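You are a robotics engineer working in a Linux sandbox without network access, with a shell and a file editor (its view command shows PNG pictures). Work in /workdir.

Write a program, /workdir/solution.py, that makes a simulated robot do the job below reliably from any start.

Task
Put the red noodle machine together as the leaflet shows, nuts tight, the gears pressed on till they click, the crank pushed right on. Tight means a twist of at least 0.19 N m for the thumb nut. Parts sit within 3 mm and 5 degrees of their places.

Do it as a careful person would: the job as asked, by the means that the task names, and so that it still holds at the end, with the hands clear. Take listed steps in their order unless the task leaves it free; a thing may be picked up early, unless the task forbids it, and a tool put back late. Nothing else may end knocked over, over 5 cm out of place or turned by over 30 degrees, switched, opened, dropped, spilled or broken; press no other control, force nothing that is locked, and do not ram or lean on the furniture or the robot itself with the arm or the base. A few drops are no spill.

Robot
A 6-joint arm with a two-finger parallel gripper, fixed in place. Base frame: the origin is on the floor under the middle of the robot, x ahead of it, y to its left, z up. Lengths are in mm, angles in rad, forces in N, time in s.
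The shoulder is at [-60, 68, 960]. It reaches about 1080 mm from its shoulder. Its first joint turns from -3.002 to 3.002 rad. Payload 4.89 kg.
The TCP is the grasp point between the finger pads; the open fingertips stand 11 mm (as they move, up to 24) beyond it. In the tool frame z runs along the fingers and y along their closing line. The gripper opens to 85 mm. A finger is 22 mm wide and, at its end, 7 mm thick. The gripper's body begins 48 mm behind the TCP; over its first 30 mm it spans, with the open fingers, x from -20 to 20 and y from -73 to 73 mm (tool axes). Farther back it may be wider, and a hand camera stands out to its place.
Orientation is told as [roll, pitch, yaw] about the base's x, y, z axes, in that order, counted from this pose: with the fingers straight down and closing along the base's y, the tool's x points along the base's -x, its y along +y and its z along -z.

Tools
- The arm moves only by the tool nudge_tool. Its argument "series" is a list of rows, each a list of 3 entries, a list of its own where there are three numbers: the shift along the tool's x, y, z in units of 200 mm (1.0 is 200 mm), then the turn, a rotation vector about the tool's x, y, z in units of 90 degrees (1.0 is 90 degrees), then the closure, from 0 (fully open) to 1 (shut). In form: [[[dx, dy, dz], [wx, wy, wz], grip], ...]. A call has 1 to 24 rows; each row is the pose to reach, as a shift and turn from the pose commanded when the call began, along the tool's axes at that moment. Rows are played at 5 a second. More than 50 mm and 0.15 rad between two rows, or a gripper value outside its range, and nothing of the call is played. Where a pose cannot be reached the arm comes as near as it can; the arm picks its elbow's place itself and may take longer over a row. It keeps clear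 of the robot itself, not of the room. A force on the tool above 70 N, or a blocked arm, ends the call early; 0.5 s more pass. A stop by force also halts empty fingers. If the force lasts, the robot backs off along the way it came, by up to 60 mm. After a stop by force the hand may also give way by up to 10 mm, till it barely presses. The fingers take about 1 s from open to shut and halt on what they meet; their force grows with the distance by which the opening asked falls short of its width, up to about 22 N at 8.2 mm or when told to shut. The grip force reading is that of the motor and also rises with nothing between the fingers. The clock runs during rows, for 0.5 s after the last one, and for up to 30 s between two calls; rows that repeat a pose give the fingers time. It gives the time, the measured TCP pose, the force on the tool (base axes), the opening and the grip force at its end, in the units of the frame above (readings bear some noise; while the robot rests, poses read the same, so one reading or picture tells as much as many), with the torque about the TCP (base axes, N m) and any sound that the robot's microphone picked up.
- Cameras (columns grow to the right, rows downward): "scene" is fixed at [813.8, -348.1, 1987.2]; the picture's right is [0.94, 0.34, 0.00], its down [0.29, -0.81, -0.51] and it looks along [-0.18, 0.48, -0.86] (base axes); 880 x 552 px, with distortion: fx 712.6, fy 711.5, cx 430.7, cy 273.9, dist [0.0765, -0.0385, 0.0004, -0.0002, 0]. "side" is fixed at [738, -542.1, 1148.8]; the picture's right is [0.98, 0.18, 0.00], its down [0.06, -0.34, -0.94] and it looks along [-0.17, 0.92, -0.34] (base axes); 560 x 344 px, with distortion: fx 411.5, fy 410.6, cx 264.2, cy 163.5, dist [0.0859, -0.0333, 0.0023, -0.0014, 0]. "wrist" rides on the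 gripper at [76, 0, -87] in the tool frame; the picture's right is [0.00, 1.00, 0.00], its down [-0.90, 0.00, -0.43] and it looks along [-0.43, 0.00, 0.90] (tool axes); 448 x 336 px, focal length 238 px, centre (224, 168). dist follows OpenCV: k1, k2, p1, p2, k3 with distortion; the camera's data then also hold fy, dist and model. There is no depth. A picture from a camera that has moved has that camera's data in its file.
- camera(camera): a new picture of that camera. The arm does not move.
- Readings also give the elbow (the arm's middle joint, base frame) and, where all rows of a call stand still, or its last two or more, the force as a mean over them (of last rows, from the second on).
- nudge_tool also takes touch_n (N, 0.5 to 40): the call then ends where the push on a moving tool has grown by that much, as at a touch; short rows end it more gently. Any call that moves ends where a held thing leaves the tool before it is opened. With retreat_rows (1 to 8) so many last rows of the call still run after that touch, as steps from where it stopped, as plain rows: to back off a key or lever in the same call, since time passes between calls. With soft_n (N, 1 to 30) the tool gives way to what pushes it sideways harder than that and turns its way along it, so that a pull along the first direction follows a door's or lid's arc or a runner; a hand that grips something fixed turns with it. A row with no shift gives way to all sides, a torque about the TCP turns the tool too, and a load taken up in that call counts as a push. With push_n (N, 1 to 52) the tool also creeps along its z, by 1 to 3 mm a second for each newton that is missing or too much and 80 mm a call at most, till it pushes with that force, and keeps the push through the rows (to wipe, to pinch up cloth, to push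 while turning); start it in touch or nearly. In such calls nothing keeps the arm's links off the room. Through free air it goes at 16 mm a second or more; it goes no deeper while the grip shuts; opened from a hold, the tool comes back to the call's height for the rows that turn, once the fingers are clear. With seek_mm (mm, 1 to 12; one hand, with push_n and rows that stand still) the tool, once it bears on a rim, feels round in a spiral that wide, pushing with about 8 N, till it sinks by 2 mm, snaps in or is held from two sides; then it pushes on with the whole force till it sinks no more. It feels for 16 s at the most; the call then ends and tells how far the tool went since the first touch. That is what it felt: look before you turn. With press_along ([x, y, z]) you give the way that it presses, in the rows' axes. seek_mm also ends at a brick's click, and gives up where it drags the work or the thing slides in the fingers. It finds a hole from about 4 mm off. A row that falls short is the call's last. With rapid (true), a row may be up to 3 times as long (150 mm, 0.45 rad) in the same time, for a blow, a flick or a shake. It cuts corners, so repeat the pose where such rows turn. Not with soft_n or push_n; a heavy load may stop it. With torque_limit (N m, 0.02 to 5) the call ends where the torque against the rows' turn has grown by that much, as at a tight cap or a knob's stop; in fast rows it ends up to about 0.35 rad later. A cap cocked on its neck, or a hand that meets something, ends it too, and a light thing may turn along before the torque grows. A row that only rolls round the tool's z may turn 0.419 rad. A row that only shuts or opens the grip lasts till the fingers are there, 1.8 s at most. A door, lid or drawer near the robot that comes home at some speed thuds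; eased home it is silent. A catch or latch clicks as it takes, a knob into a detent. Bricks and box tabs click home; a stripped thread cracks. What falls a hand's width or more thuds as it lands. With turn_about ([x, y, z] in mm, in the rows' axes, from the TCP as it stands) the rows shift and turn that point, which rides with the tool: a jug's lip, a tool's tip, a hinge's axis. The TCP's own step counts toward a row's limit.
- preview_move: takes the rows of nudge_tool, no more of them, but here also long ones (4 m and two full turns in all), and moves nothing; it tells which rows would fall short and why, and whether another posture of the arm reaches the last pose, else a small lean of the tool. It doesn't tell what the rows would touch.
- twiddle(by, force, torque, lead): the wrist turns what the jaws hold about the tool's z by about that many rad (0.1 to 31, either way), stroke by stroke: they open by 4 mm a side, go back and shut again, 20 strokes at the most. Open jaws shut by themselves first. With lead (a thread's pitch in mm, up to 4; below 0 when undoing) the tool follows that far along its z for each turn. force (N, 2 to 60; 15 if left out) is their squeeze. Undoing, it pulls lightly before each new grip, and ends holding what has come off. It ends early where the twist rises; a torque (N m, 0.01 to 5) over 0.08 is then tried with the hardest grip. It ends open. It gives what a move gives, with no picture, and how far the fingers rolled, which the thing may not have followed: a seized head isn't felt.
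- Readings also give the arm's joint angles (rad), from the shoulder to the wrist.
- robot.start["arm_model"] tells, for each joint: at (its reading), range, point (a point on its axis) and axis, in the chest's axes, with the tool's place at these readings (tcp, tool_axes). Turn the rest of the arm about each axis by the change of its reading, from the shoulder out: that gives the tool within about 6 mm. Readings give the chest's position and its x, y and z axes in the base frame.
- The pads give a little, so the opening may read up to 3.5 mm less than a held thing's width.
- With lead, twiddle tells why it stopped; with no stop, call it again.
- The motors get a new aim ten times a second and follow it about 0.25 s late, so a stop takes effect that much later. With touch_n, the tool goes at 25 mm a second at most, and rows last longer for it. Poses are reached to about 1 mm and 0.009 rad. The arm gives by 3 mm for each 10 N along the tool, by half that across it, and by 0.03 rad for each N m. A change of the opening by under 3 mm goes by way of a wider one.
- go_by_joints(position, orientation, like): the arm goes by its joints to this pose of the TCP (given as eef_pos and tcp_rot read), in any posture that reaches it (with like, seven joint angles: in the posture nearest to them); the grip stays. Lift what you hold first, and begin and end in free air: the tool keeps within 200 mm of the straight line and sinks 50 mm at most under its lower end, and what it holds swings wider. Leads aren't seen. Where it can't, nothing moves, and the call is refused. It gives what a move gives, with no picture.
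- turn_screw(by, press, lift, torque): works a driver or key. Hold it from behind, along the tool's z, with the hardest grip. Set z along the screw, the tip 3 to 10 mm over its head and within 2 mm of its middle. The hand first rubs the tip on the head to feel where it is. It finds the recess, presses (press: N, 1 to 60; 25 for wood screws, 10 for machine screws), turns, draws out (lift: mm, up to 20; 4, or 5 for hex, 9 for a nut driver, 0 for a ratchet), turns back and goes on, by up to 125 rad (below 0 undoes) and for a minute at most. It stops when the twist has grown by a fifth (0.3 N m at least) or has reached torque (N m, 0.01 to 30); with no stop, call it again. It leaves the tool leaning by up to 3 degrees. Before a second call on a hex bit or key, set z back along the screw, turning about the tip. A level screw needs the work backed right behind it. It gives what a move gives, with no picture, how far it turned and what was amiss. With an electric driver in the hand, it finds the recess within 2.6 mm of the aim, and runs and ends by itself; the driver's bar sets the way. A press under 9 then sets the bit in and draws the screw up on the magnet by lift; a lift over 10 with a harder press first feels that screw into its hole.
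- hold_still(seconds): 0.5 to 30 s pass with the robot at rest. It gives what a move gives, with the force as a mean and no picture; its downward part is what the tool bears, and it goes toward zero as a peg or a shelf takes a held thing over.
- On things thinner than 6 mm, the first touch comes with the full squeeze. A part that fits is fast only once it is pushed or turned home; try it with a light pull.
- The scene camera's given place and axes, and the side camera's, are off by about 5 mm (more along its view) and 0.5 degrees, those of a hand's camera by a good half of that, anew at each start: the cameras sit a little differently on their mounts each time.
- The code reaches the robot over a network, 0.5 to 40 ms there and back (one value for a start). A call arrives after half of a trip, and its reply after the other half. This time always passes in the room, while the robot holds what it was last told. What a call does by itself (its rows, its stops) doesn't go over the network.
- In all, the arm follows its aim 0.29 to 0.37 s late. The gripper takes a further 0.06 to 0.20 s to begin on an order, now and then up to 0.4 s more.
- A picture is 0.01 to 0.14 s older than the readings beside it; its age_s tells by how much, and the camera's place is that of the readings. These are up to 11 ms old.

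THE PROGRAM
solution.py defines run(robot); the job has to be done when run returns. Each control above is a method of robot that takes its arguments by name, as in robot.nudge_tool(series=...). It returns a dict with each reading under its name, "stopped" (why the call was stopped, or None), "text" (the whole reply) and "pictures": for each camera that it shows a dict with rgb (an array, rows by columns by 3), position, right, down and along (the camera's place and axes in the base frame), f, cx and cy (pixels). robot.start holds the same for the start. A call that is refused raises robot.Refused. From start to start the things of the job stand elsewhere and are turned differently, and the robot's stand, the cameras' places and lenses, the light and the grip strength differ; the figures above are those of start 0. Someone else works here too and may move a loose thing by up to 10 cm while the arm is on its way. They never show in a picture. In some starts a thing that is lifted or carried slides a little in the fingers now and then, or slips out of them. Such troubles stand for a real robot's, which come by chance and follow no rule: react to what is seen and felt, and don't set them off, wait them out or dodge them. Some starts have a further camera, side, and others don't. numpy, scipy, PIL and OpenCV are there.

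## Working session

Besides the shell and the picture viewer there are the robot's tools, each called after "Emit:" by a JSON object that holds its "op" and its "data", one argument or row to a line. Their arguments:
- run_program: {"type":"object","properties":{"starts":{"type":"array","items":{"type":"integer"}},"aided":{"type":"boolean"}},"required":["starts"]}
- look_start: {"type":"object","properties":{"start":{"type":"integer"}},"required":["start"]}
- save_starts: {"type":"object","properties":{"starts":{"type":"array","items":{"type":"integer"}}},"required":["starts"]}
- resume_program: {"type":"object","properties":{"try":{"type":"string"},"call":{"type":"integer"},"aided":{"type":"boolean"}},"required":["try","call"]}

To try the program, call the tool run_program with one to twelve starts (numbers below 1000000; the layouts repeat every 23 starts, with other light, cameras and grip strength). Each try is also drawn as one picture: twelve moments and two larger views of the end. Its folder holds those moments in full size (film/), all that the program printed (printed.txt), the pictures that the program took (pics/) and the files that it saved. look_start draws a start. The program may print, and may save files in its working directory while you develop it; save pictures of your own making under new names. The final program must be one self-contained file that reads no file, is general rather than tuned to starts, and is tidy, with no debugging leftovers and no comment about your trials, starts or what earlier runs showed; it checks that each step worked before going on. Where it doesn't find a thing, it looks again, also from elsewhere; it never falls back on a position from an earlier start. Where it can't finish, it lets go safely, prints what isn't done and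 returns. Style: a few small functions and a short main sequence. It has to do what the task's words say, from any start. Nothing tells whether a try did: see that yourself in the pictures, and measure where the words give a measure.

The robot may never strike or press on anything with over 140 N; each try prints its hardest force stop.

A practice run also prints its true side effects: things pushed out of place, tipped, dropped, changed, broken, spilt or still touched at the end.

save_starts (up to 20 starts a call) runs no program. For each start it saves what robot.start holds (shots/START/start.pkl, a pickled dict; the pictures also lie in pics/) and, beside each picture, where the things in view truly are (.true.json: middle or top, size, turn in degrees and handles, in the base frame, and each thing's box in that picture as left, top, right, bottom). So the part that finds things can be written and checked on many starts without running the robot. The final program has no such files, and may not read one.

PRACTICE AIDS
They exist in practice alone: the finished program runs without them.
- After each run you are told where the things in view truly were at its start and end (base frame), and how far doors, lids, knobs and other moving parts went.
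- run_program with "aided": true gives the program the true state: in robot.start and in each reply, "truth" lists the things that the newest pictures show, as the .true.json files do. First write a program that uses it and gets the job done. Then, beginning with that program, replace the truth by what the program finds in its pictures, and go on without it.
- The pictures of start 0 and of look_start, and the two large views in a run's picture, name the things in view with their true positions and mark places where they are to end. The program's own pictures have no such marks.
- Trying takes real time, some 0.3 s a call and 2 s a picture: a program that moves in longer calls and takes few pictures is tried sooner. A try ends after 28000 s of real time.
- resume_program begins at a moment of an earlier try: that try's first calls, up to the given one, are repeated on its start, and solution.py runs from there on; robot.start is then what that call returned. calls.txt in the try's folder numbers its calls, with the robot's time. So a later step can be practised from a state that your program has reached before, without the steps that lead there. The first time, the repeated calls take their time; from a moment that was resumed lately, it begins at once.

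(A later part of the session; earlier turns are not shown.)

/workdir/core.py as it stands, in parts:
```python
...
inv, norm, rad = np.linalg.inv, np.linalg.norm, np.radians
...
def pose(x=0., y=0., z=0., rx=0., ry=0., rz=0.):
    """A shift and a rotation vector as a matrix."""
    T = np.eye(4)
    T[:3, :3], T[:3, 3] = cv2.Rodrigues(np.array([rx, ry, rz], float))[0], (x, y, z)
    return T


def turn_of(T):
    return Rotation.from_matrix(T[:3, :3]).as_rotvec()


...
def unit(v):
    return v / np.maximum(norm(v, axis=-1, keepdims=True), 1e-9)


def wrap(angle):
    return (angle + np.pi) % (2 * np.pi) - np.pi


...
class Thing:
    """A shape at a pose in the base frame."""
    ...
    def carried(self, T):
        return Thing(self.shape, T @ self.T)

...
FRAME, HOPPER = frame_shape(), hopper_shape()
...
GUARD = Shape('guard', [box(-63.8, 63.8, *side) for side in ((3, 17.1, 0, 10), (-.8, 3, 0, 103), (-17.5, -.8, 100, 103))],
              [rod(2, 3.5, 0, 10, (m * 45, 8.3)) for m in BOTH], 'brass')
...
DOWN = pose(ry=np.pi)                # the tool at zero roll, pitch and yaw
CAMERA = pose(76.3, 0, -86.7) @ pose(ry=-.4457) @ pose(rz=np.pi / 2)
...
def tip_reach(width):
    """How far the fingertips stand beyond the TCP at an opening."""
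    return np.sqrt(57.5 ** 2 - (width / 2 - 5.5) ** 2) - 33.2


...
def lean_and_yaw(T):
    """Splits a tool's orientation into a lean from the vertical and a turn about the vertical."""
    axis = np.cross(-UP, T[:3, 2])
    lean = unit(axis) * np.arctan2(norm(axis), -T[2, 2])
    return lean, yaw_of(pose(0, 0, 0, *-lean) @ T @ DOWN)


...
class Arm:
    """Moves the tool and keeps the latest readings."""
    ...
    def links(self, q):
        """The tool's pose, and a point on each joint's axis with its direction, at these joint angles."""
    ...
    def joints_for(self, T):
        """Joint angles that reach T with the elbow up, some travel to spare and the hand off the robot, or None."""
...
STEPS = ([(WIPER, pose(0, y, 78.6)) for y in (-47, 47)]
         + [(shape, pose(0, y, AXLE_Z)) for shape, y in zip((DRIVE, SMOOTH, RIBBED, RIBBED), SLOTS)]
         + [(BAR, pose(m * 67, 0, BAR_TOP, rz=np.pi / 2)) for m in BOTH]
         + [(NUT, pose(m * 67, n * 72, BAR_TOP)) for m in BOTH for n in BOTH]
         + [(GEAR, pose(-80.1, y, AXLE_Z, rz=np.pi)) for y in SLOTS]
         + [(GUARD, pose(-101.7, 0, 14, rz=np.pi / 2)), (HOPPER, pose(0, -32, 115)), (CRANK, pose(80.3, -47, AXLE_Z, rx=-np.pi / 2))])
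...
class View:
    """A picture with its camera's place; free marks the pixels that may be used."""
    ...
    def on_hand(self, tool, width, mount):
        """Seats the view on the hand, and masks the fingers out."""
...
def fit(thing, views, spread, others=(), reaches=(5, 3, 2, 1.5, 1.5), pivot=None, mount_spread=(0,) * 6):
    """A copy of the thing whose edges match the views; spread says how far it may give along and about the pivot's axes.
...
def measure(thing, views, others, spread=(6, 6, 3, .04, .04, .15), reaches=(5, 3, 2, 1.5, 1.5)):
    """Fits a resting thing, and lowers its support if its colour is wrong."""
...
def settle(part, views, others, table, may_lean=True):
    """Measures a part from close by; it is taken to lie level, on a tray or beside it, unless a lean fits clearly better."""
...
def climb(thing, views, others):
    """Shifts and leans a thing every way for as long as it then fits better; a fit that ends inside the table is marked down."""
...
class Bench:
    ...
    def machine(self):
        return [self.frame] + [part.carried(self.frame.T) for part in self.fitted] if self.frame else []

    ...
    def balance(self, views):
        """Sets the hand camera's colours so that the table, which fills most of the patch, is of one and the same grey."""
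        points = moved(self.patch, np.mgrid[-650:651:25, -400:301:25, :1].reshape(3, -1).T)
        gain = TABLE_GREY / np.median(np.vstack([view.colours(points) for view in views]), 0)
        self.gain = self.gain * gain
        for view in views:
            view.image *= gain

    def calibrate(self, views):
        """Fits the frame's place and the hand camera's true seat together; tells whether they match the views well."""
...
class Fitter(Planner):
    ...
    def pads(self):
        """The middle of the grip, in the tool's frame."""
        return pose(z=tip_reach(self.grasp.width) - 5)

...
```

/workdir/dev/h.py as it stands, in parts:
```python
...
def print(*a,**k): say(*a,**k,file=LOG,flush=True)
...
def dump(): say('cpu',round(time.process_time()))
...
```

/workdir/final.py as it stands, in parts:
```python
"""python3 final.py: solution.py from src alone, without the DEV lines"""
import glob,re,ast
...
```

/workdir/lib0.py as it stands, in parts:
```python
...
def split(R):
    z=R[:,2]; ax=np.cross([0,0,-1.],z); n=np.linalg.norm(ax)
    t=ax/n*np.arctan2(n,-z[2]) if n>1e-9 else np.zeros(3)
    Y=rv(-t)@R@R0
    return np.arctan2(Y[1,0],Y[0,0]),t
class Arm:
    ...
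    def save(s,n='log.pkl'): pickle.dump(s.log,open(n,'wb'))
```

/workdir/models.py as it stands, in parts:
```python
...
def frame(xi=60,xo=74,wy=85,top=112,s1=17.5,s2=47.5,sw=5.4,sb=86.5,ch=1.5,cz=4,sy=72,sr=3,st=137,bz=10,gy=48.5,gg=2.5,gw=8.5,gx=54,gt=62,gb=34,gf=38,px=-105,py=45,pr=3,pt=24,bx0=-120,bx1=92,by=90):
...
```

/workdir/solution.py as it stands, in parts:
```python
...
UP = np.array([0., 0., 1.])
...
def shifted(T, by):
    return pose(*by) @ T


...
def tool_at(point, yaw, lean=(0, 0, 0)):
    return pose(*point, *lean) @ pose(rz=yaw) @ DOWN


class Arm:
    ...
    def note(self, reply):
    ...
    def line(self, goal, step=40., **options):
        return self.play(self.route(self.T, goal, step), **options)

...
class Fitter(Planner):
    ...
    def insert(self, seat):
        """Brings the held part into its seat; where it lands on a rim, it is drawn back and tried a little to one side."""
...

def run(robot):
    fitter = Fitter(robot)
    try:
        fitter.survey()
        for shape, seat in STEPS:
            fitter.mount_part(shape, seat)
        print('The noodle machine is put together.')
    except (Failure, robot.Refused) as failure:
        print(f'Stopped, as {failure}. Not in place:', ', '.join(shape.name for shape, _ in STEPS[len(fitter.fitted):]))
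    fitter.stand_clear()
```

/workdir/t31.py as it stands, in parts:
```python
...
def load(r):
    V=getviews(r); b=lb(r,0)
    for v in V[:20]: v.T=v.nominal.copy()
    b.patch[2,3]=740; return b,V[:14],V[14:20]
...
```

View /workdir/m80.png

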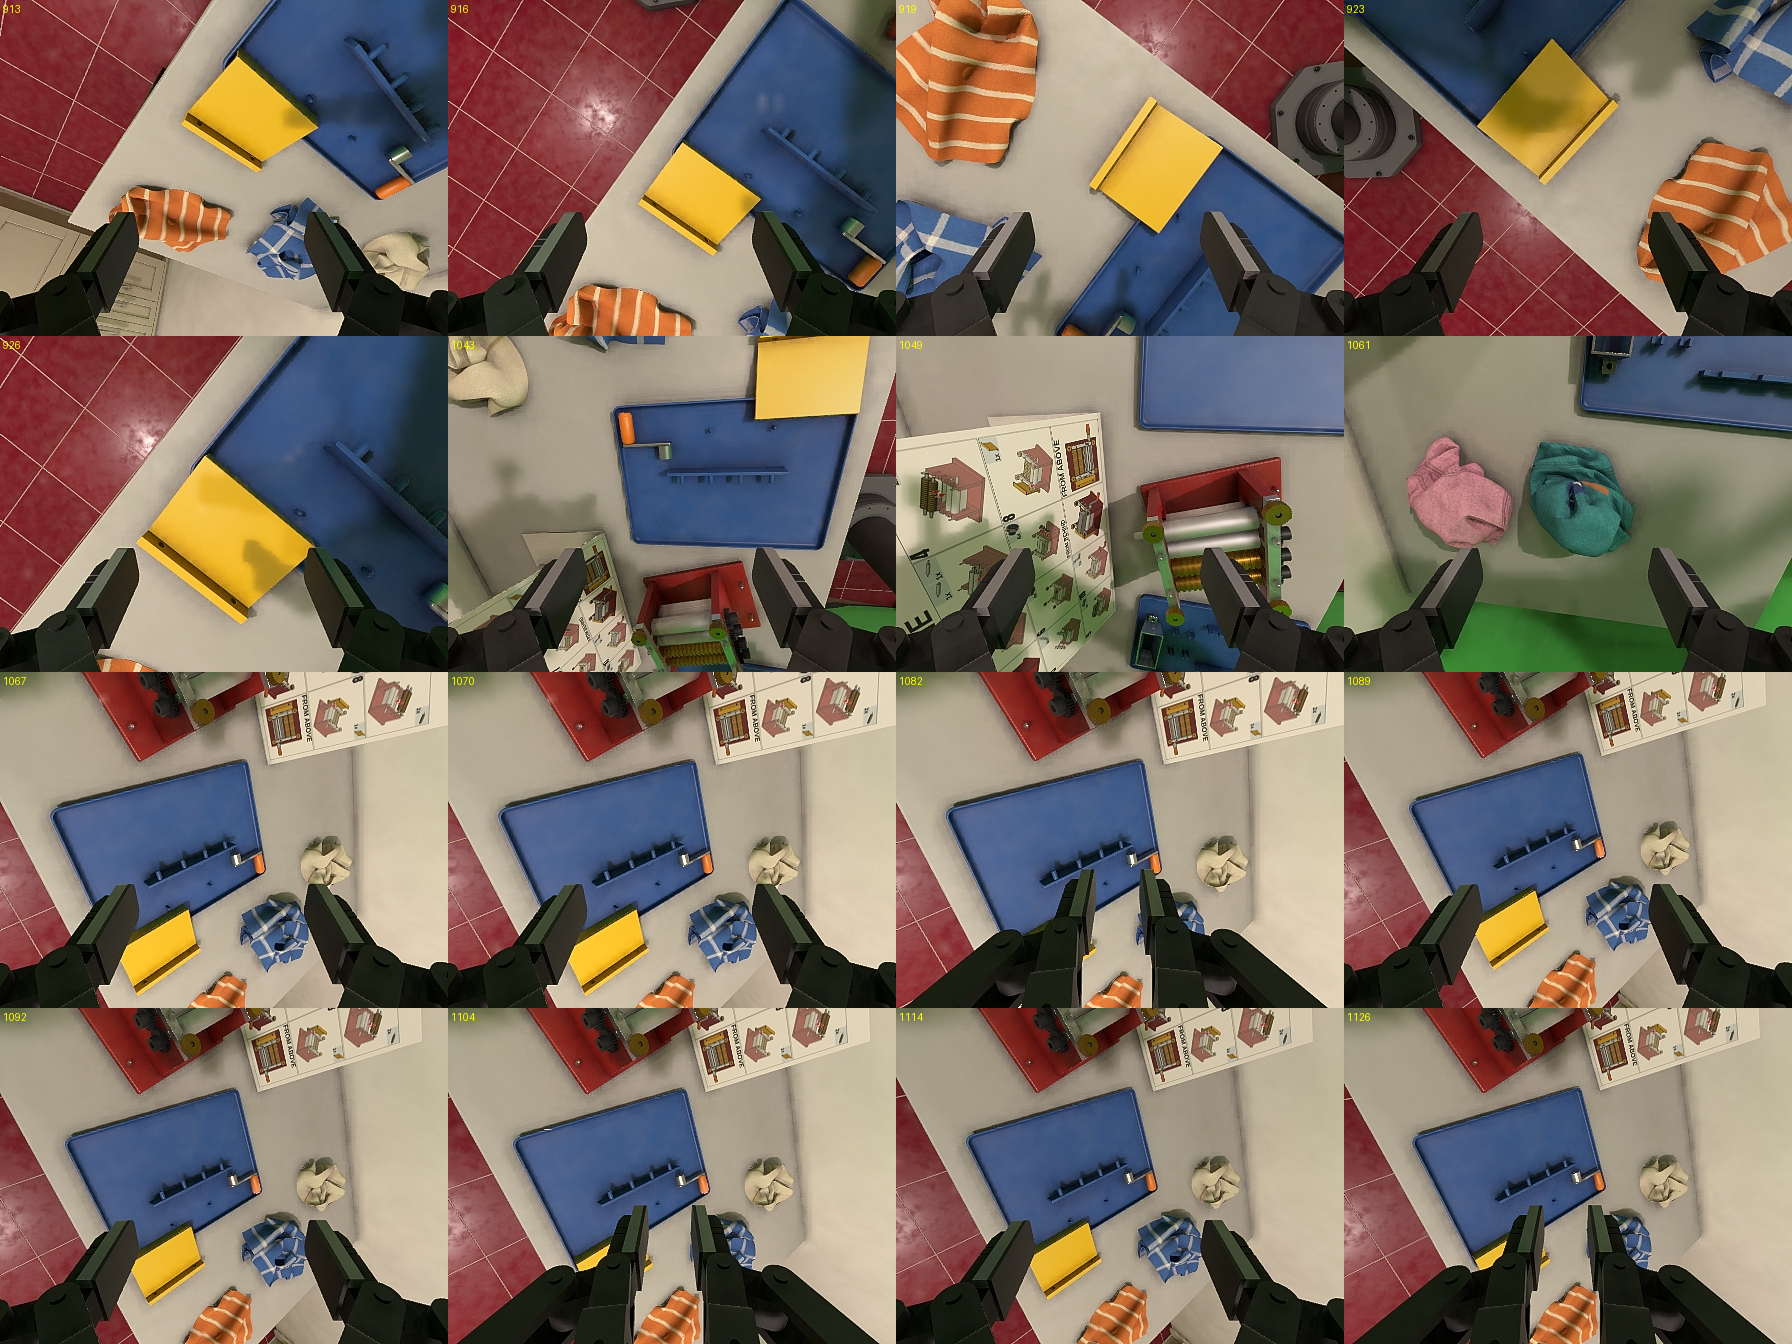

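```bash
cd /workdir; export OMP_NUM_THREADS=1 OPENBLAS_NUM_THREADS=1; cat > off.py <<'EOF'
import json,glob,os,numpy as np
from PIL import Image
import importlib,sys
S=importlib.import_module(os.environ.get('MOD','solution'))
globals().update(vars(S))
np.set_printoptions(suppress=True,linewidth=160,precision=2)
def pic(d,n):
    p=json.load(open(f'{d}/pics/{n:03d}_wrist.json')); p['rgb']=np.array(Image.open(f'{d}/pics/{n:03d}_wrist.png').convert('RGB')); return p
def nums(d):
    return sorted(int(os.path.basename(f).split('_')[0]) for f in glob.glob(d+'/pics/*_wrist.png'))
def view(d,n,width=85,mount=np.eye(4),gain=1.):
    v=View(pic(d,n),gain); tool=v.T@inv(CAMERA)
    return v.on_hand(tool,width,mount)
def d6(T): return np.r_[T[:3,3],np.degrees(turn_of(T))]
EOF
python3 - <<'EOF'
from off import *
d='runs/030_start80'
for n in nums(d):
    if n>=891:
        t=view(d,n).tool; l,y=lean_and_yaw(t); print(n,t[:3,3].round(),np.degrees(l[:2]).round(),round(np.degrees(y)))
EOF
sed -n '845,880p;1005,1030p' runs/030_start80/calls.txt | awk '{printf "%s %s %s; ",$1,$2,substr($4,1,1)}'
```

```text
891 [ 290. -543.  901.] [-0. -0.] 151
896 [-134. -859.  971.] [ 0. -0.] 136
899 [ -79. -870.  917.] [0. 0.] 136
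905 [ -79. -871.  861.] [0. 0.] 136
913 [ -70. -775.  946.] [-17.   2.] -95
916 [ -71. -790.  967.] [17. -2.] -99
919 [ -41. -878.  937.] [ 3. 17.] -9
923 [-114. -854.  935.] [ -0. -17.] 179
926 [ -42. -815.  866.] [17. -1.] -95
929 [  -1. -833.  868.] [ 1. 17.] -1
933 [ -84. -831.  868.] [ -1. -17.] 176
936 [ -40. -790.  866.] [-23.   1.] -93
941 [ 605. -190. 1034.] [-6. -6.] -134
944 [ 499. -304. 1041.] [-6. -6.] -134
947 [ 393. -415. 1040.] [-6. -6.] -134
950 [ 287. -524. 1038.] [-6. -6.] -134
953 [ 175. -634. 1041.] [-6. -6.] -134
956 [  75. -742. 1040.] [-6. -6.] -134
959 [ -35. -853. 1040.] [-6. -6.] -134
963 [ 119. -875. 1039.] [-6. -6.] 41
966 [ 233. -866. 1038.] [-6. -6.] 44
969 [ 353. -800. 1041.] [-6. -6.] 46
972 [ 457. -691. 1038.] [-6. -6.] 46
975 [ 564. -579. 1040.] [-6. -6.] 46
978 [ 673. -471. 1039.] [-6. -6.] 46
981 [ 777. -362. 1038.] [-6. -6.] 46
985 [ 114. -685. 1044.] [-20. -30.] -23
988 [ 114. -685. 1044.] [-20. -30.] -23
993 [ 113. -686. 1045.] [-20. -30.] -23
996 [ 113. -686. 1045.] [-20. -30.] -23
999 [  -4. -837.  934.] [ 2. 17.] -7
1003 [ -84. -834.  937.] [  0. -17.] -179
1007 [ -39. -814.  867.] [17. -1.] -95
1010 [  -2. -834.  866.] [ 0. 17.] -1
1014 [ -84. -830.  866.] [ -1. -17.] 176
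1017 [ -40. -790.  867.] [-23.   1.] -93
1021 [ 603. -191. 1041.] [-6. -6.] -134
1024 [ 500. -303. 1040.] [-6. -6.] -134
1027 [ 394. -415. 1039.] [-6. -6.] -134
1030 [ 283. -525. 1038.] [-6. -6.] -134
1033 [ 180. -632. 1040.] [-6. -6.] -134
1036 [  72. -745. 1038.] [-6. -6.] -134
1039 [ -34. -852. 1041.] [-6. -6.] -134
1043 [ 117. -873. 1038.] [-6. -6.] 42
1046 [ 233. -867. 1041.] [-6. -6.] 45
1049 [ 352. -801. 1039.] [-6. -6.] 46
1052 [ 456. -690. 1040.] [-6. -6.] 46
1055 [ 565. -581. 1040.] [-6. -6.] 46
1058 [ 670. -470. 1038.] [-6. -6.] 46
1061 [ 776. -358. 1041.] [-6. -6.] 46
1067 [ 106. -665. 1040.] [-22. -31.] -145
1070 [ 106. -665. 1040.] [-22. -31.] -145
1082 [ 105. -666. 1040.] [-22. -31.] -145
1089 [  78. -661. 1084.] [-22. -31.] -148
1092 [  78. -661. 1084.] [-22. -31.] -148
1104 [  78. -661. 1084.] [-22. -31.] -148
1111 [  72. -657. 1094.] [-22. -31.] -148
1114 [  72. -657. 1094.] [-22. -31.] -148
1126 [  71. -660. 1093.] [-22. -31.] -149
1133 [  71. -660. 1093.] [-22. -31.] -149
1136 [  71. -660. 1093.] [-22. -31.] -149
1140 [  71. -660. 1093.] [-22. -31.] -149
1143 [  71. -660. 1093.] [-22. -31.] -149
1146 [  71. -660. 1093.] [-22. -31.] -149
1150 [  71. -660. 1093.] [-22. -31.] -149
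1153 [  71. -660. 1093.] [-22. -31.] -149
1156 [  71. -660. 1093.] [-22. -31.] -149
1159 [ 604. -193. 1041.] [-6. -6.] -134
1162 [ 500. -302. 1039.] [-6. -6.] -134
1165 [ 392. -415. 1038.] [-6. -6.] -134
1168 [ 288. -522. 1041.] [-6. -6.] -134
1171 [ 177. -634. 1038.] [-6. -6.] -134
1174 [  73. -741. 1040.] [-6. -6.] -134
1177 [ -35. -854. 1040.] [-6. -6.] -134
1181 [ 118. -873. 1040.] [-6. -6.] 41
1184 [ 233. -868. 1038.] [-6. -6.] 45
1187 [ 352. -800. 1040.] [-6. -6.] 46
1190 [ 458. -690. 1041.] [-6. -6.] 46
1193 [ 563. -582. 1040.] [-6. -6.] 46
1196 [ 672. -469. 1039.] [-6. -6.] 46
1199 [ 780. -362. 1038.] [-6. -6.] 46
1205 [ 108. -672. 1037.] [-19. -29.] -144
1208 [ 108. -672. 1037.] [-19. -29.] -144
1220 [ 108. -672. 1037.] [-19. -29.] -144
1227 [ 108. -672. 1037.] [-19. -29.] -144
1230 [ 108. -672. 1037.] [-19. -29.] -144
1242 [ 108. -672. 1037.] [-19. -29.] -144
1249 [ 108. -672. 1037.] [-19. -29.] -144
1252 [ 108. -672. 1037.] [-19. -29.] -144
1264 [ 108. -672. 1037.] [-19. -29.] -144
845 2085.8 c; 846 2087.8 n; 847 2090.0 n; 848 2091.3 n; 849 2093.7 n; 850 2098.8 n; 851 2100.7 n; 852 2101.8 h; 853 2101.8 c; 854 2104.2 n; 855 2105.2 h; 856 2105.2 c; 857 2109.6 n; 858 2110.6 h; 859 2110.7 c; 860 2116.2 n; 861 2118.2 n; 862 2119.2 h; 863 2119.2 c; 864 2153.6 n; 865 2154.6 h; 866 2154.6 c; 867 2158.9 n; 868 2160.0 h; 869 2160.0 c; 870 2165.6 n; 871 2167.9 n; 872 2168.9 h; 873 2169.0 c; 874 2173.5 n; 875 2174.6 h; 876 2174.6 c; 877 2188.3 n; 878 2189.8 n; 879 2190.9 h; 880 2190.9 c; 1005 2439.0 n; 1006 2440.1 h; 1007 2440.1 c; 1008 2442.9 n; 1009 2444.1 n; 1010 2445.0 n; 1011 2445.9 n; 1012 2446.9 n; 1013 2447.8 n; 1014 2448.8 n; 1015 2449.7 n; 1016 2450.6 n; 1017 2451.6 n; 1018 2452.6 h; 1019 2452.6 c; 1020 2454.4 n; 1021 2455.9 n; 1022 2458.2 n; 1023 2489.4 n; 1024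 2491.3 n; 1025 2492.3 h; 1026 2492.4 c; 1027 2493.6 n; 1028 2494.6 h; 1029 2494.6 c; 1030 2497.5 n; 
```

```bash
cd /workdir; export OMP_NUM_THREADS=1 OPENBLAS_NUM_THREADS=1; sleep 1; cat > t77.py <<'EOF'
from off import *
d='runs/030_start77'
ns=nums(d)
class B(Bench):
    def __init__(s): pass
b=B(); b.gain=1.; b.patch=pose(820,-150,740,rz=np.pi/2)
vs=[view(d,n) for n in ns[1:21]]
b.balance(vs[:14])
for v in vs[14:]: v.image*=b.gain
b.frame=Thing(FRAME,pose(830,-148,740,rz=rad(65))@pose(16))
print(b.calibrate(vs), d6(b.frame.T), d6(b.mount), b.frame.support)
b.fitted=[Thing(s,T) for s,T in STEPS[:16]]
seat=STEPS[16][1]
g=Thing(GUARD,pose(790,-561,744,rz=rad(-1)))
best=None
V=lambda n,w=85: view(d,n,w,b.mount,b.gain)
vv=[V(794),V(797),V(803,34)]
for dy in range(-8,9,2):
    t=measure(Thing(GUARD,g.T@pose(0,dy)),vv,[],(4,4,2,.05,.05,.05),(8,5,3,2,1.5)); print(dy,d6(t.T),t.support,t.evidence)
    if best is None or t.evidence>best.evidence: best=t
s=settle(best,vv,[],b.frame.T[2,3]); print('settle',d6(s.T),s.support,s.evidence)
print('in hand before',d6(inv(s.T)@vv[2].tool@DOWN))
H=inv(vv[2].tool)@s.T
for n in (807,812,815,822,829,836,843,850,857,868):
    v=V(n,20)
    h=max((fit(Thing(GUARD,v.tool@H@pose(0,0,101)@pose(0,dy,dz,rx=rx)@pose(0,0,-101)),[v],(2,2,2,.03,.03,.03),reaches=(4,2.5,1.5,1.5)) for dy in (-1.5,0,1.5) for dz in (-4,0,4) for rx in (-.04,0,.04)),key=lambda t:t.evidence)
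    f=fit(b.frame,[v],(2,2,.1,.001,.001,.02),[h]+b.machine[1:])
    print(n,'shift in hand',d6(inv(v.tool@H)@h.T),'%.2f %d'%(h.support,h.evidence),'| to seat',d6(inv(b.frame.T@seat)@h.T),'| nominal',d6(inv(b.frame.T@seat)@v.tool@H),'| frame',d6(inv(b.frame.T)@f.T)[[0,1,5]])
vv=[V(876),V(879),V(885,34)]
t=climb(measure(best,vv,[]),vv,[]); print('after',d6(t.T),t.support,t.evidence)
for n in (876,879,885,892,895,901,982): print(n,d6(inv(t.T)@V(n).tool@DOWN))
s2=settle(s,vv,[],b.frame.T[2,3]); print('settle after',d6(s2.T),s2.support,s2.evidence)
import pickle; pickle.dump((b.frame.T,b.mount,b.gain,H),open('c77.pkl','wb'))
EOF
python3 t77.py
```

```text
True [ 836.56 -135.32  738.95   -0.04    0.05   65.32] [-0.18 -2.4  -3.28 -0.29 -0.17 -0.05] 0.4984116313564926
-8 [ 788.49 -568.98  742.45   -1.07    1.18   -0.88] 0.42409891316527465 82.96988354649963
-6 [ 794.37 -568.99  742.5    -1.79   -2.07   -1.45] 0.45161728728610323 186.54011333834546
-4 [ 791.66 -569.33  744.91   -3.64   -0.67   -1.25] 0.5803684118993314 276.67652238251026
-2 [ 790.79 -562.5   744.58    0.18   -0.21   -1.23] 0.591535386340427 308.9298478435942
0 [ 790.79 -562.5   744.58    0.18   -0.21   -1.23] 0.5909301215214365 308.72330328112866
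2 [ 790.79 -562.5   744.58    0.18   -0.21   -1.23] 0.5913685798850725 308.85633984398925
4 [ 790.79 -562.5   744.57    0.18   -0.21   -1.23] 0.5918825371871628 308.80498522439814
6 [ 789.25 -562.67  742.32   -3.13    0.79   -1.08] 0.2805921366408192 -77.87197596317137
8 [ 790.61 -543.89  743.74    1.49   -0.01   -1.15] 0.00932820627511814 141.95129279116003
settle [ 790.28 -562.58  743.      0.08    0.     -1.2 ] 0.654237025266614 282.1754229606544
in hand before [ -3.49  -6.65 122.49 -15.48   0.1  178.85]
807 shift in hand [ 3.92 -6.41  6.18 -3.64 -2.06 -0.53] 0.78 124 | to seat [-142.26  309.47   31.03   -3.85    4.23 -156.97] | nominal [-136.11  305.14   24.86    0.01   -0.17 -156.53] | frame [-0.  0.  0.]
812 shift in hand [ 2.44 -0.24  0.19 -0.36 -1.16 -0.03] 0.79 83 | to seat [-2.23 -0.9  39.1  -0.49  0.89  0.26] | nominal [-4.68 -0.68 39.   -0.13  2.05  0.29] | frame [ 0.51  0.2  -0.03]
815 shift in hand [ 2.2  -5.96  0.19 -3.58 -1.03 -0.07] 0.84 82 | to seat [-1.73 -5.58 27.15 -3.22  1.03  0.29] | nominal [-3.97  0.37 27.08  0.35  2.07  0.3 ] | frame [ 0.76  0.14 -0.12]
822 shift in hand [ 2.08 -6.    0.31 -3.6  -0.95 -0.09] 0.82 82 | to seat [-0.7  -6.15 21.03 -3.24  0.87  0.27] | nominal [-2.82 -0.16 20.82  0.35  1.83  0.3 ] | frame [ 0.4   0.32 -0.  ]
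829 shift in hand [ 2.25 -6.01  0.29 -3.61 -1.05 -0.15] 0.85 82 | to seat [-1.42 -7.59 21.68 -3.32  1.13  0.19] | nominal [-3.71 -1.59 21.51  0.29  2.19  0.27] | frame [0.25 0.17 0.01]
836 shift in hand [ 2.23 -6.05  0.3  -3.63 -1.03 -0.19] 0.85 81 | to seat [-1.36 -5.32 21.26 -3.44  0.94  0.16] | nominal [-3.63  0.72 21.06  0.18  1.98  0.28] | frame [ 0.57  0.43 -0.03]
843 shift in hand [ 2.09 -6.03  0.36 -3.62 -0.95 -0.21] 0.83 79 | to seat [-0.16 -5.8  21.17 -3.16  1.06 -0.22] | nominal [-2.26  0.23 20.94  0.47  2.01 -0.07] | frame [ 0.4   0.5  -0.05]
850 shift in hand [ 1.9   0.19  0.17 -0.14 -0.82 -0.24] 0.78 78 | to seat [-4.35  0.07 21.34  0.29  1.28 -0.34] | nominal [-6.25 -0.12 21.24  0.43  2.11 -0.1 ] | frame [ 0.59  0.41 -0.07]
857 shift in hand [ 1.95  0.69  0.11  0.14 -0.86 -0.24] 0.78 81 | to seat [-2.22 -3.69 21.5   0.28  1.22  0.11] | nominal [-4.17 -4.39 21.47  0.15  2.07  0.34] | frame [ 0.28  0.24 -0.05]
868 shift in hand [ 3.83 -6.71  8.37 -3.7  -2.03 -0.68] 0.73 111 | to seat [-141.83  308.02   32.27   -4.24    3.66 -157.37] | nominal [-135.68  303.28   23.94   -0.41   -0.84 -156.74] | frame [-0.  0.  0.]
after [ 788.39 -562.99  740.98   -1.76   -0.23   -1.19] 0.32592591032424634 160.70927127214387
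876 [-72.71 -44.86 220.51 -18.49  -2.53 178.55]
879 [-14.67 -11.34 179.48 -18.8   -3.23 178.42]
885 [  -1.78   -8.04  126.1    17.38   -0.23 -178.99]
892 [-72.21 -35.95 226.31 -16.42   0.87 179.  ]
895 [ -14.24   -3.14  183.41   16.25   -1.54 -178.95]
901 [ -5.67  -2.81 132.71  -4.77   4.22 179.36]
982 [ -2.08  -8.2  126.75 -15.52  -2.14 179.11]
settle after [ 790.95 -563.45  745.96   -1.68   -0.15   -1.21] 0.3534124839416361 92.25431939058294
```

```bash
cd /workdir; export OMP_NUM_THREADS=1 OPENBLAS_NUM_THREADS=1; ls shots | head -30 | tr '\n' ' '; cat > t80.py <<'EOF'
from off import *
import pickle
class R: start=pickle.load(open(sorted(glob.glob('shots/*/start.pkl'))[0],'rb'))
a=Arm(R)
print(a.limits, a.pivots)
d='runs/030_start80'
def ik(T):
    out = T[:2, 3] - a.pivots[0, :2]
    swing = np.arctan2(out[1], out[0]) - np.arcsin(min(1, 134 / norm(out)))
    q = np.array([swing, .5, 1.4, 1.9, np.pi / 2, wrap(swing - lean_and_yaw(T)[1])])
    for _ in range(40):
        tool, pivots, axes = a.links(q)
        error = np.r_[(T - tool)[:3, 3] / 300, turn_of(T @ inv(tool))]
        J = np.vstack([np.cross(axes, tool[:3, 3] - pivots).T / 300, axes.T])
        step = np.linalg.solve(J.T @ J + 1e-4 * np.eye(6), J.T @ error)
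        q += step * min(1, .4 / abs(step).max())
    return q,pivots
for n in (981,985,1067,1089,1111,1205):
    T=view(d,n).tool; q,p=ik(T); print(n,q,a.joints_for(T) is not None, p[2:].round().tolist())
EOF
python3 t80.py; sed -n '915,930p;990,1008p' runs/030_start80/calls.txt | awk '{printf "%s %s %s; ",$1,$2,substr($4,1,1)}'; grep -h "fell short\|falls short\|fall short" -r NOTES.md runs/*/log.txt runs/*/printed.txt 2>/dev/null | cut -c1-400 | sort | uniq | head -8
```

```text
0 1 10 1000 1001 1002 1003 1004 1005 1006 1007 1008 1009 1010 1011 1012 1013 1014 1015 1016 1017 1018 1019 11 12 13 14 15 16 17 [[-2.97  2.97]
 [-1.66  1.95]
 [ 0.03  2.86]
 [-1.15  4.76]
 [-2.97  2.97]
 [-3.05  3.05]] [[  60.     0.1  960. ]
 [ -60.1   68.1  960. ]
 [  14.8  -65.5 1377.5]
 [ 207.5  275.  1352.4]
 [  97.   337.5 1352.4]
 [ 146.2  424.6 1252.4]]
981 [-0.63  0.68  0.97  1.79  1.59 -1.43] True [[280.0, -151.0, 1291.0], [596.0, -381.0, 1262.0], [671.0, -279.0, 1262.0], [762.0, -347.0, 1178.0]]
985 [-1.9   0.31  1.63  2.13  0.97 -1.43] True [[24.0, -127.0, 1364.0], [-93.0, -473.0, 1222.0], [28.0, -513.0, 1222.0], [45.0, -639.0, 1159.0]]
1067 [-1.93  0.27  1.72  2.18  0.94  0.66] True [[27.0, -107.0, 1370.0], [-99.0, -443.0, 1212.0], [19.0, -487.0, 1212.0], [35.0, -615.0, 1152.0]]
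1089 [-1.98  0.23  1.64  2.03  0.92  0.66] True [[28.0, -90.0, 1374.0], [-121.0, -434.0, 1259.0], [-5.0, -485.0, 1259.0], [7.0, -611.0, 1196.0]]
1111 [-1.99  0.21  1.63  1.99  0.92  0.64] True [[30.0, -84.0, 1375.0], [-126.0, -428.0, 1269.0], [-10.0, -481.0, 1269.0], [0.0, -606.0, 1206.0]]
1205 [-1.91  0.29  1.66  2.12  0.99  0.66] True [[26.0, -119.0, 1367.0], [-94.0, -462.0, 1220.0], [26.0, -504.0, 1220.0], [40.0, -628.0, 1154.0]]
915 2230.6 n; 916 2231.6 h; 917 2231.6 c; 918 2233.6 n; 919 2234.6 h; 920 2234.6 c; 921 2261.3 n; 922 2262.2 n; 923 2263.3 h; 924 2263.3 c; 925 2264.5 n; 926 2265.5 h; 927 2265.5 c; 928 2266.6 n; 929 2267.5 n; 930 2268.7 n; 990 2388.8 c; 991 2391.1 n; 992 2392.1 h; 993 2392.1 c; 994 2394.1 n; 995 2395.1 h; 996 2395.2 c; 997 2397.1 n; 998 2398.1 h; 999 2398.2 c; 1000 2433.7 n; 1001 2435.8 n; 1002 2436.8 n; 1003 2437.8 h; 1004 2437.8 c; 1005 2439.0 n; 1006 2440.1 h; 1007 2440.1 c; 1008 2442.9 n; 
```

```bash
cd /workdir; export OMP_NUM_THREADS=1 OPENBLAS_NUM_THREADS=1; cat > t77b.py <<'EOF'
from off import *
import pickle
d='runs/030_start77'
FT,mount,gain,H=pickle.load(open('c77.pkl','rb'))
V=lambda n,w=85: view(d,n,w,mount,gain)
pads0=pose(z=tip_reach(20.5)-5)
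for n,w in ((803,34),(807,20),(812,20),(815,20),(822,20)):
    v=V(n,w); part=Thing(GUARD,v.tool@H); pads=v.tool@pads0; tries=[]
    fall = unit(-pads[2, :3] * (1, 0, 1))
    for x, drop, pitch in itertools.product((-4, -2, 0, 2, 4), (0, 2.5, 5, 7.5, 10), (-.06, 0, .06)):
        slid = part.carried(pads @ pose(*fall * drop + (x, 0, 0), ry=pitch) @ inv(pads))
        tries.append(fit(slid, [v], (1, .2, .5, .005, .02, .005), reaches=(4, 2.5, 1.5), pivot=pads)); tries[-1].evidence-=2*drop
    best=max(tries,key=lambda t:t.evidence)
    same=fit(part, [v], (.1, .2, .1, .005, .002, .005), reaches=(2, 1.5, 1.5), pivot=pads)
    s2=fit(part, [v], (.1, .2, 1, .005, .002, .005), reaches=(4,2.5, 1.5), pivot=pads)
    s3=fit(part, [v], (.5, .2, 1, .005, .002, .005), reaches=(4,2.5, 1.5), pivot=pads)
    for k,t in (('best',best),('same',same),('s2',s2),('s3',s3)): print(n,k,d6(inv(part.T)@t.T),'%.0f'%t.evidence)
a,b=pic(d,803)['rgb'],pic(d,807)['rgb']
im=np.hstack([x[70:320,180:270] for x in (a,b,pic(d,822)['rgb'],pic(d,857)['rgb'])]); Image.fromarray(im).resize((1440,1000),Image.BICUBIC).save('z77.png')
EOF
python3 t77b.py; grep -h -A12 "take guard" runs/027_*/log.txt runs/027_*/printed.txt 2>/dev/null | grep "held\|at guard" | cut -c1-170 | head -60
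```

```text
803 best [ 4.14  0.13  0.62  0.08 -2.09 -0.02] 145
803 same [ 0.04  0.24  0.04  0.13 -0.01  0.04] 90
803 s2 [-0.08  0.14  0.88  0.08 -0.03  0.  ] 97
803 s3 [ 0.39  0.13  1.02  0.07 -0.02  0.  ] 108
807 best [ 4.1   0.19  0.42 -0.03 -2.08 -0.04] 111
807 same [ 0.07  0.34  0.02  0.07 -0.02 -0.12] 49
807 s2 [-0.08  0.25  0.85 -0.01 -0.01 -0.1 ] 57
807 s3 [ 0.4   0.24  0.94 -0.01 -0.01 -0.09] 66
812 best [ 4.04 -0.15  0.   -0.28 -2.08 -0.02] 127
812 same [ 0.06 -0.11 -0.02 -0.22 -0.01  0.01] 63
812 s2 [ 0.1  -0.07 -0.25 -0.2  -0.02 -0.02] 65
812 s3 [ 0.37 -0.13  0.09 -0.23 -0.01  0.02] 71
815 best [ 4.05 -0.12  0.02 -0.26 -2.08 -0.04] 125
815 same [ 0.06 -0.07 -0.02 -0.21 -0.01 -0.01] 65
815 s2 [ 0.1  -0.04 -0.24 -0.2  -0.01 -0.03] 66
815 s3 [ 0.38 -0.08  0.01 -0.22 -0.01  0.  ] 74
822 best [ 4.08 -0.07  0.05 -0.24 -2.09 -0.06] 130
822 same [ 0.06 -0.02 -0.02 -0.18 -0.02 -0.02] 65
822 s2 [ 0.08 -0.   -0.12 -0.17 -0.02 -0.03] 65
822 s3 [ 0.4  -0.04  0.1  -0.19 -0.01 -0.01] 74
   #742 held [ 0.   0.   0.  -0.6  0.1 -0.1] 92 [ 3.9  0.  -0.5 -0.6 -2.   0. ] 106 w21.2
   #746 held [ 0.1 -0.1  0.   0.   0.1  0. ] 125 [ 4.1 -0.1 -0.6  0.  -1.9  0.1] 120 w20.8
   #749 held [ 0.1 -0.1  0.   0.   0.1  0. ] 128 [ 4.  -0.1 -0.5  0.  -2.1  0. ] 114 w20.8
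  at guard [ 0.3  0.1  5.5 -0.  -0.1 -0.2] tilt 1 short 6.5
   #788 held [ 0.   0.1 -0.   0.1 -0.   0. ] 127 [ 0.1  0.1 -0.2  0.1 -0.   0. ] 105 w21.3
   #792 held [ 0.  -0.2  0.   0.1 -0.  -0.1] 114 [ 0.3 -0.3  0.   0.1 -0.2 -0. ] 94 w21.3
   #795 held [ 0.  -0.1 -0.  -0.1 -0.   0.1] 118 [ 0.2 -0.1 -0.1 -0.1 -0.1  0.1] 95 w21.3
  at guard [-1.   1.4 15.7  0.3  0.2  0.4] tilt 0 short 6.5
   #802 held [ 0. -0. -0. -0. -0. -0.] 120 [ 0.2 -0.   0.1 -0.  -0.3 -0. ] 98 w20.9
  at guard [ 1.5  0.5  5.5  0.1 -0.1  0. ] tilt 0 short 6.5
   #715 held [ 0.  -0.2  0.  -0.3  0.  -0.2] 102 [ 5.2 -0.2 -0.4 -0.3 -2.7 -0.1] 105 w21.5
   #719 held [ 0.   0.1  0.  -0.   0.   0.3] 88 [ 5.1  0.1 -0.6 -0.1 -2.8  0.1] 81 w20.7
   #722 held [-0.   0.  -0.  -0.1 -0.   0. ] 81 [ 0.   0.  -0.  -0.  -0.2 -0. ] 60 w20.7
  at guard [-0.7 -0.1 15.9 -0.1  0.4 -0.3] tilt 0 short 6.5
   #729 held [-0.  -0.1 -0.  -0.  -0.1 -0.1] 86 [ 4.8  0.1 -0.5  0.  -3.  -0. ] 80 w20.7
  at guard [ 1.5  0.3  5.7  0.1  0.1 -0.3] tilt 0 short 6.5
   #722 held [-0.  -0.2  0.  -0.2  0.  -0.2] 33 [-0.8 -0.2  0.  -0.2  0.4 -0.1] 21 w20.9
   #726 held [ 0.  -0.  -0.   0.3 -0.  -0.1] 76 [ 0.7 -0.1 -0.5  0.1 -1.4  0.1] 72 w20.9
   #729 held [ 0.  -0.1 -0.   0.4 -0.   0. ] 67 [ 0.4 -0.1 -0.2  0.6 -0.3  0.1] 72 w20.9
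  at guard [-0.2 -0.3  6.5 -0.1 -0.2 -0.1] tilt 0 short 6.5
   #715 held [ 0.1 -0.3 -0.  -0.1  0.  -0.2] 75 [-0.   0.   2.4  0.8 -4.8  0.3] 80 w21.0
   #719 held [ 0.   0.1 -0.  -0.2 -0.  -0.2] 105 [ 0.2 -0.1 -0.1  0.7 -4.9 -0.1] 64 w21.0
   #722 held [ 0.   0.1 -0.  -0.  -0.  -0.1] 111 [-0.3  0.1 -0.4  0.   0.3 -0.1] 83 w21.0
  at guard [ 0.7 -0.3  6.8 -0.1  0.   0.1] tilt 0 short 6.5
   #729 held [-0.   0.1  0.  -0.1  0.  -0.1] 81 [-0.4  0.1  0.1 -0.   0.5 -0.1] 61 w20.7
   #734 held [-0.   0.1  0.   0.1  0.   0. ] 77 [ 0.4  0.2  0.7  0.  -1.6  0.2] 57 w20.7
   #756 held [0.  0.2 0.  0.1 0.  0.1] 94 [ 5.1  0.1  4.7 -0.3 -3.  -0. ] 91 w21.3
   #761 held [-0.1 -0.2 -0.  -0.3 -0.1 -0.1] 110 [-0.2 -0.2 -0.1 -0.3 -0.2 -0. ] 94 w20.8
   #764 held [-0.1 -0.  -0.  -0.1 -0.1 -0. ] 111 [-0.3 -0.  -0.1 -0.1 -0.2  0. ] 99 w20.8
  at guard [ 0.6 -0.1  7.   0.  -0.1  0.2] tilt 0 short 8
   #780 held [ 0.   0.   0.   0.5  0.  -0.1] 93 [-0.5  0.   0.   0.5  0.3 -0.1] 74 w21.5
   #781 nudge_tool {} F [-1.   1.3 -0.2] w 0.0 |  stopped in row 11: the held thing left the tool; the commanded pose is now the measured one
   #869 held [ 0.  -0.1  0.  -0.1  0.  -0.2] 94 [ 0.2 -0.1  0.2  0.  -0.1 -0.3] 73 w10.2
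   #873 held [ 0.   0.  -0.   0.1  0.  -0.1] 15 [ 2.5  0.1  0.6 -0.2  2.8 -0.2] 62 w10.2
   #897 held [-0.  -0.1 -0.  -0.  -0.1 -0.1] 178 [ 0.1 -0.1 -0.3 -0.  -0.1 -0.1] 156 w20.6
   #900 held [-0.  -0.  -0.  -0.1 -0.   0.2] 221 [-0.1 -0.  -0.3 -0.1 -0.   0.2] 199 w20.6
   #923 held [-0.   0.1 -0.  -0.1 -0.   0.1] 122 [-0.1  0.1 -0.2 -0.1 -0.1  0.1] 99 w21.3
   #927 held [ 0.   0.1 -0.  -0.1  0.   0. ] 121 [ 0.   0.1 -0.1 -0.2 -0.2  0.1] 102 w21.3
   #930 held [-0. -0. -0.  0. -0. -0.] 126 [ 0.1 -0.  -0.3  0.  -0.1 -0. ] 106 w21.3
  at guard [ 1.2 -0.3  4.4 -0.1 -0.2 -0.2] tilt 0 short 6.5
   #701 held [ 0.  -0.   0.   0.2  0.  -0.1] 76 [-0.1 -0.   0.1  0.2  0.1 -0.1] 51 w21.1
   #705 held [ 0.1 -0.1 -0.   0.2  0.   0. ] 115 [ 0.3 -0.1 -0.1  0.1 -0.1 -0. ] 93 w20.8
   #708 held [-0.   0.  -0.  -0.  -0.1  0. ] 111 [ 0.   0.  -0.3 -0.  -0.2  0. ] 92 w20.8
  at guard [ 0.1  0.   6.5 -0.   0.  -0. ] tilt 0 short 6.5
   #700 held [-0.   0.1 -0.  -0.2 -0.  -0. ] 53 [-0.1  0.1  0.  -0.2 -0.1 -0. ] 30 w21.5
   #704 held [-0.  0.  0. -0. -0.  0.] 55 [-0.6  0.   0.  -0.   0.4  0. ] 33 w21.5
   #726 held [-0.   0.2 -0.   0.1 -0.   0.1] 88 [ 4.6  0.3 -0.5  0.1 -2.6  0.1] 92 w20.9
   #731 held [ 0.  -0.3 -0.  -0.2  0.  -0.1] 112 [-0.1 -0.2 -0.4 -0.1  0.3 -0.1] 89 w20.9
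   #734 held [ 0.  -0.1 -0.  -0.   0.  -0. ] 109 [ 4.9 -0.1 -0.6 -0.  -2.5 -0.1] 92 w20.9
  at guard [-0.1 -0.   5.6 -0.  -0.   0.1] tilt 0 short 6.5
   #709 held [-0.  -0.  -0.   0.1  0.  -0. ] 110 [ 6.  -0.1 -0.6  0.  -3.2  0.2] 102 w20.7
   #712 held [ 0.  -0.1 -0.   0.2  0.   0.1] 108 [ 0.  -0.1 -0.5  0.2  0.   0.1] 88 w20.7
   #715 held [ 0.  -0.  -0.  -0.   0.   0.1] 121 [ 0.2 -0.1 -0.4  0.  -0.1  0.1] 101 w20.7
  at guard [0.1 0.2 5.7 0.2 0.2 0.1] tilt 1 short 6.5
   #725 held [-0.  -0.  -0.   0.3 -0.   0. ] 91 [-0.5  0.  -0.3  0.4  0.3  0.1] 73 w20.9
   #729 held [ 0.   0.   0.  -0.   0.1 -0.2] 108 [ 0.4  0.1  0.1 -0.1 -0.6 -0.1] 91 w20.9
   #732 held [ 0.1 -0.  -0.  -0.   0.1  0. ] 109 [-0.6 -0.  -0.1 -0.   0.6  0.1] 90 w20.9
  at guard [-0.6  0.1  4.5 -0.3 -0.5  0.1] tilt 1 short 6.5
```

View /workdir/z77.png

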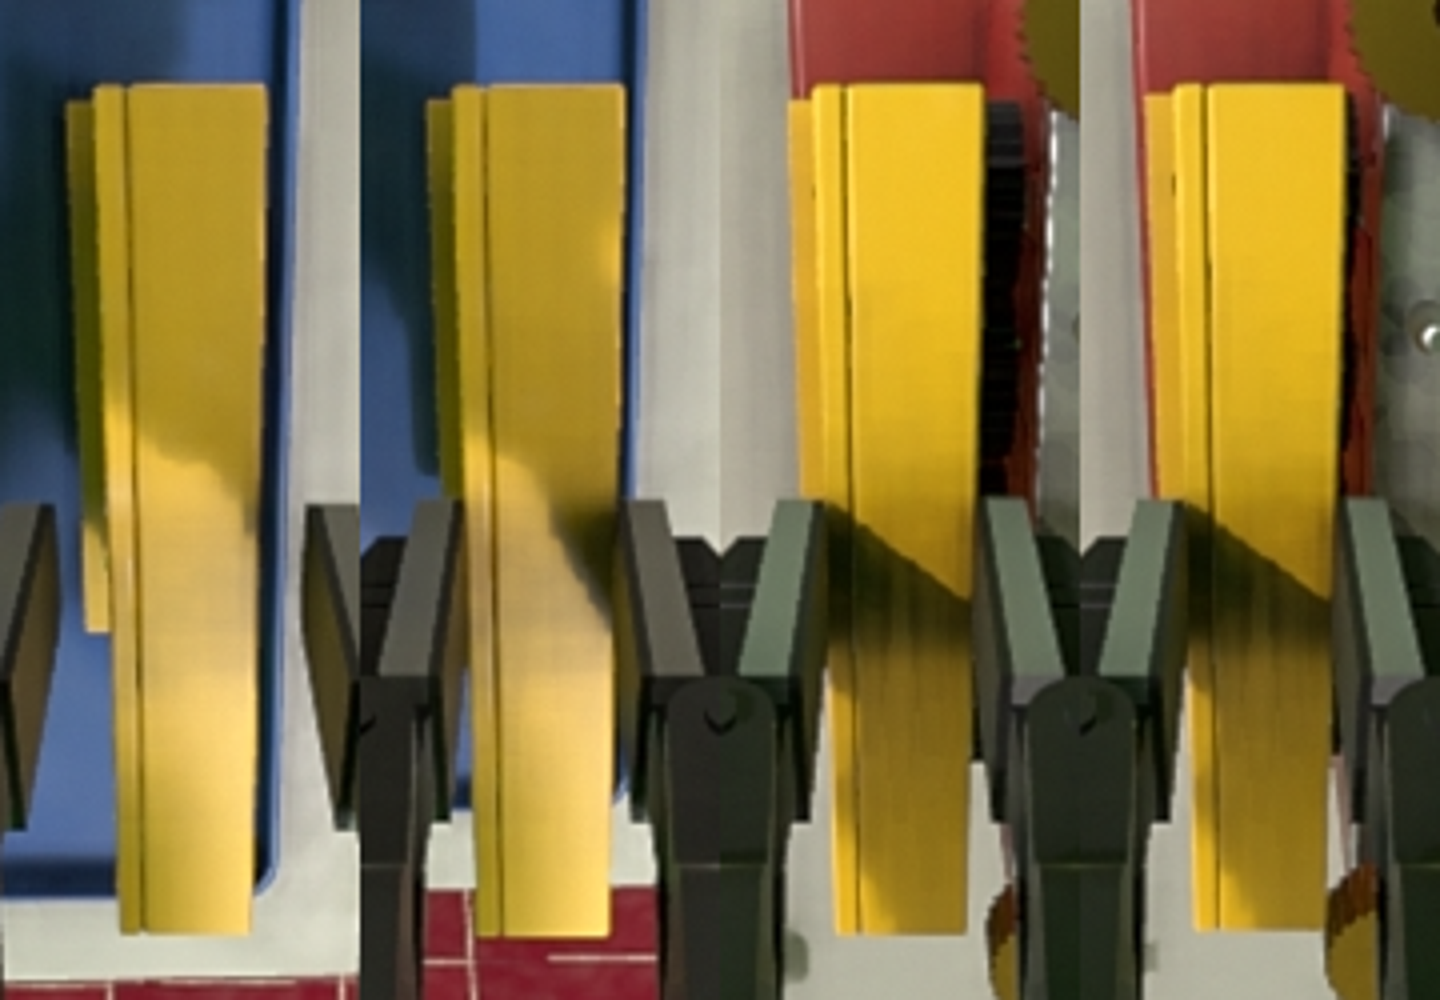

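```bash
cd /workdir; python3 - <<'EOF'
src=open('final_v1.py').read()
i=src.index('def run(robot):')
open('solution.py','w').write(src[:i]+'''
def run(robot):
    a = Arm(robot)
    def show(k): print(k, a.T[:3,3].round(), a.reply['stopped'], '|', a.reply['text'][:700].replace('\\n',' ; '))
    a.line(shifted(a.T, UP*60))
    a.line(tool_at((777,-362,1100), rad(46), (rad(-6),rad(-6),0)))
    a.line(tool_at((777,-362,1038), rad(46), (rad(-6),rad(-6),0)))
    goal = tool_at((-90,-790,1040), rad(-145), (rad(-28),rad(-40),0))
    print(a.joints_for(goal))
    a.line(goal); show('line')
    S = inv(a.T) @ goal
    try: print(robot.preview_move(series=[[(S[:3, 3] / 200).tolist(), (turn_of(S) / (np.pi / 2)).tolist(), 0]])['text'][:600])
    except Exception as e: print(e)
    a.line(goal); show('again')
    try:
        q = a.joints_for(goal)
        a.note(robot.go_by_joints(position=goal[:3,3].tolist(), orientation=Rotation.from_matrix((goal @ inv(DOWN))[:3,:3]).as_euler('xyz').tolist(), like=np.insert(q,2,0).tolist())); show('joints')
    except Exception as e: print('refused', e)
''')
EOF
```

```text
(no output)
```

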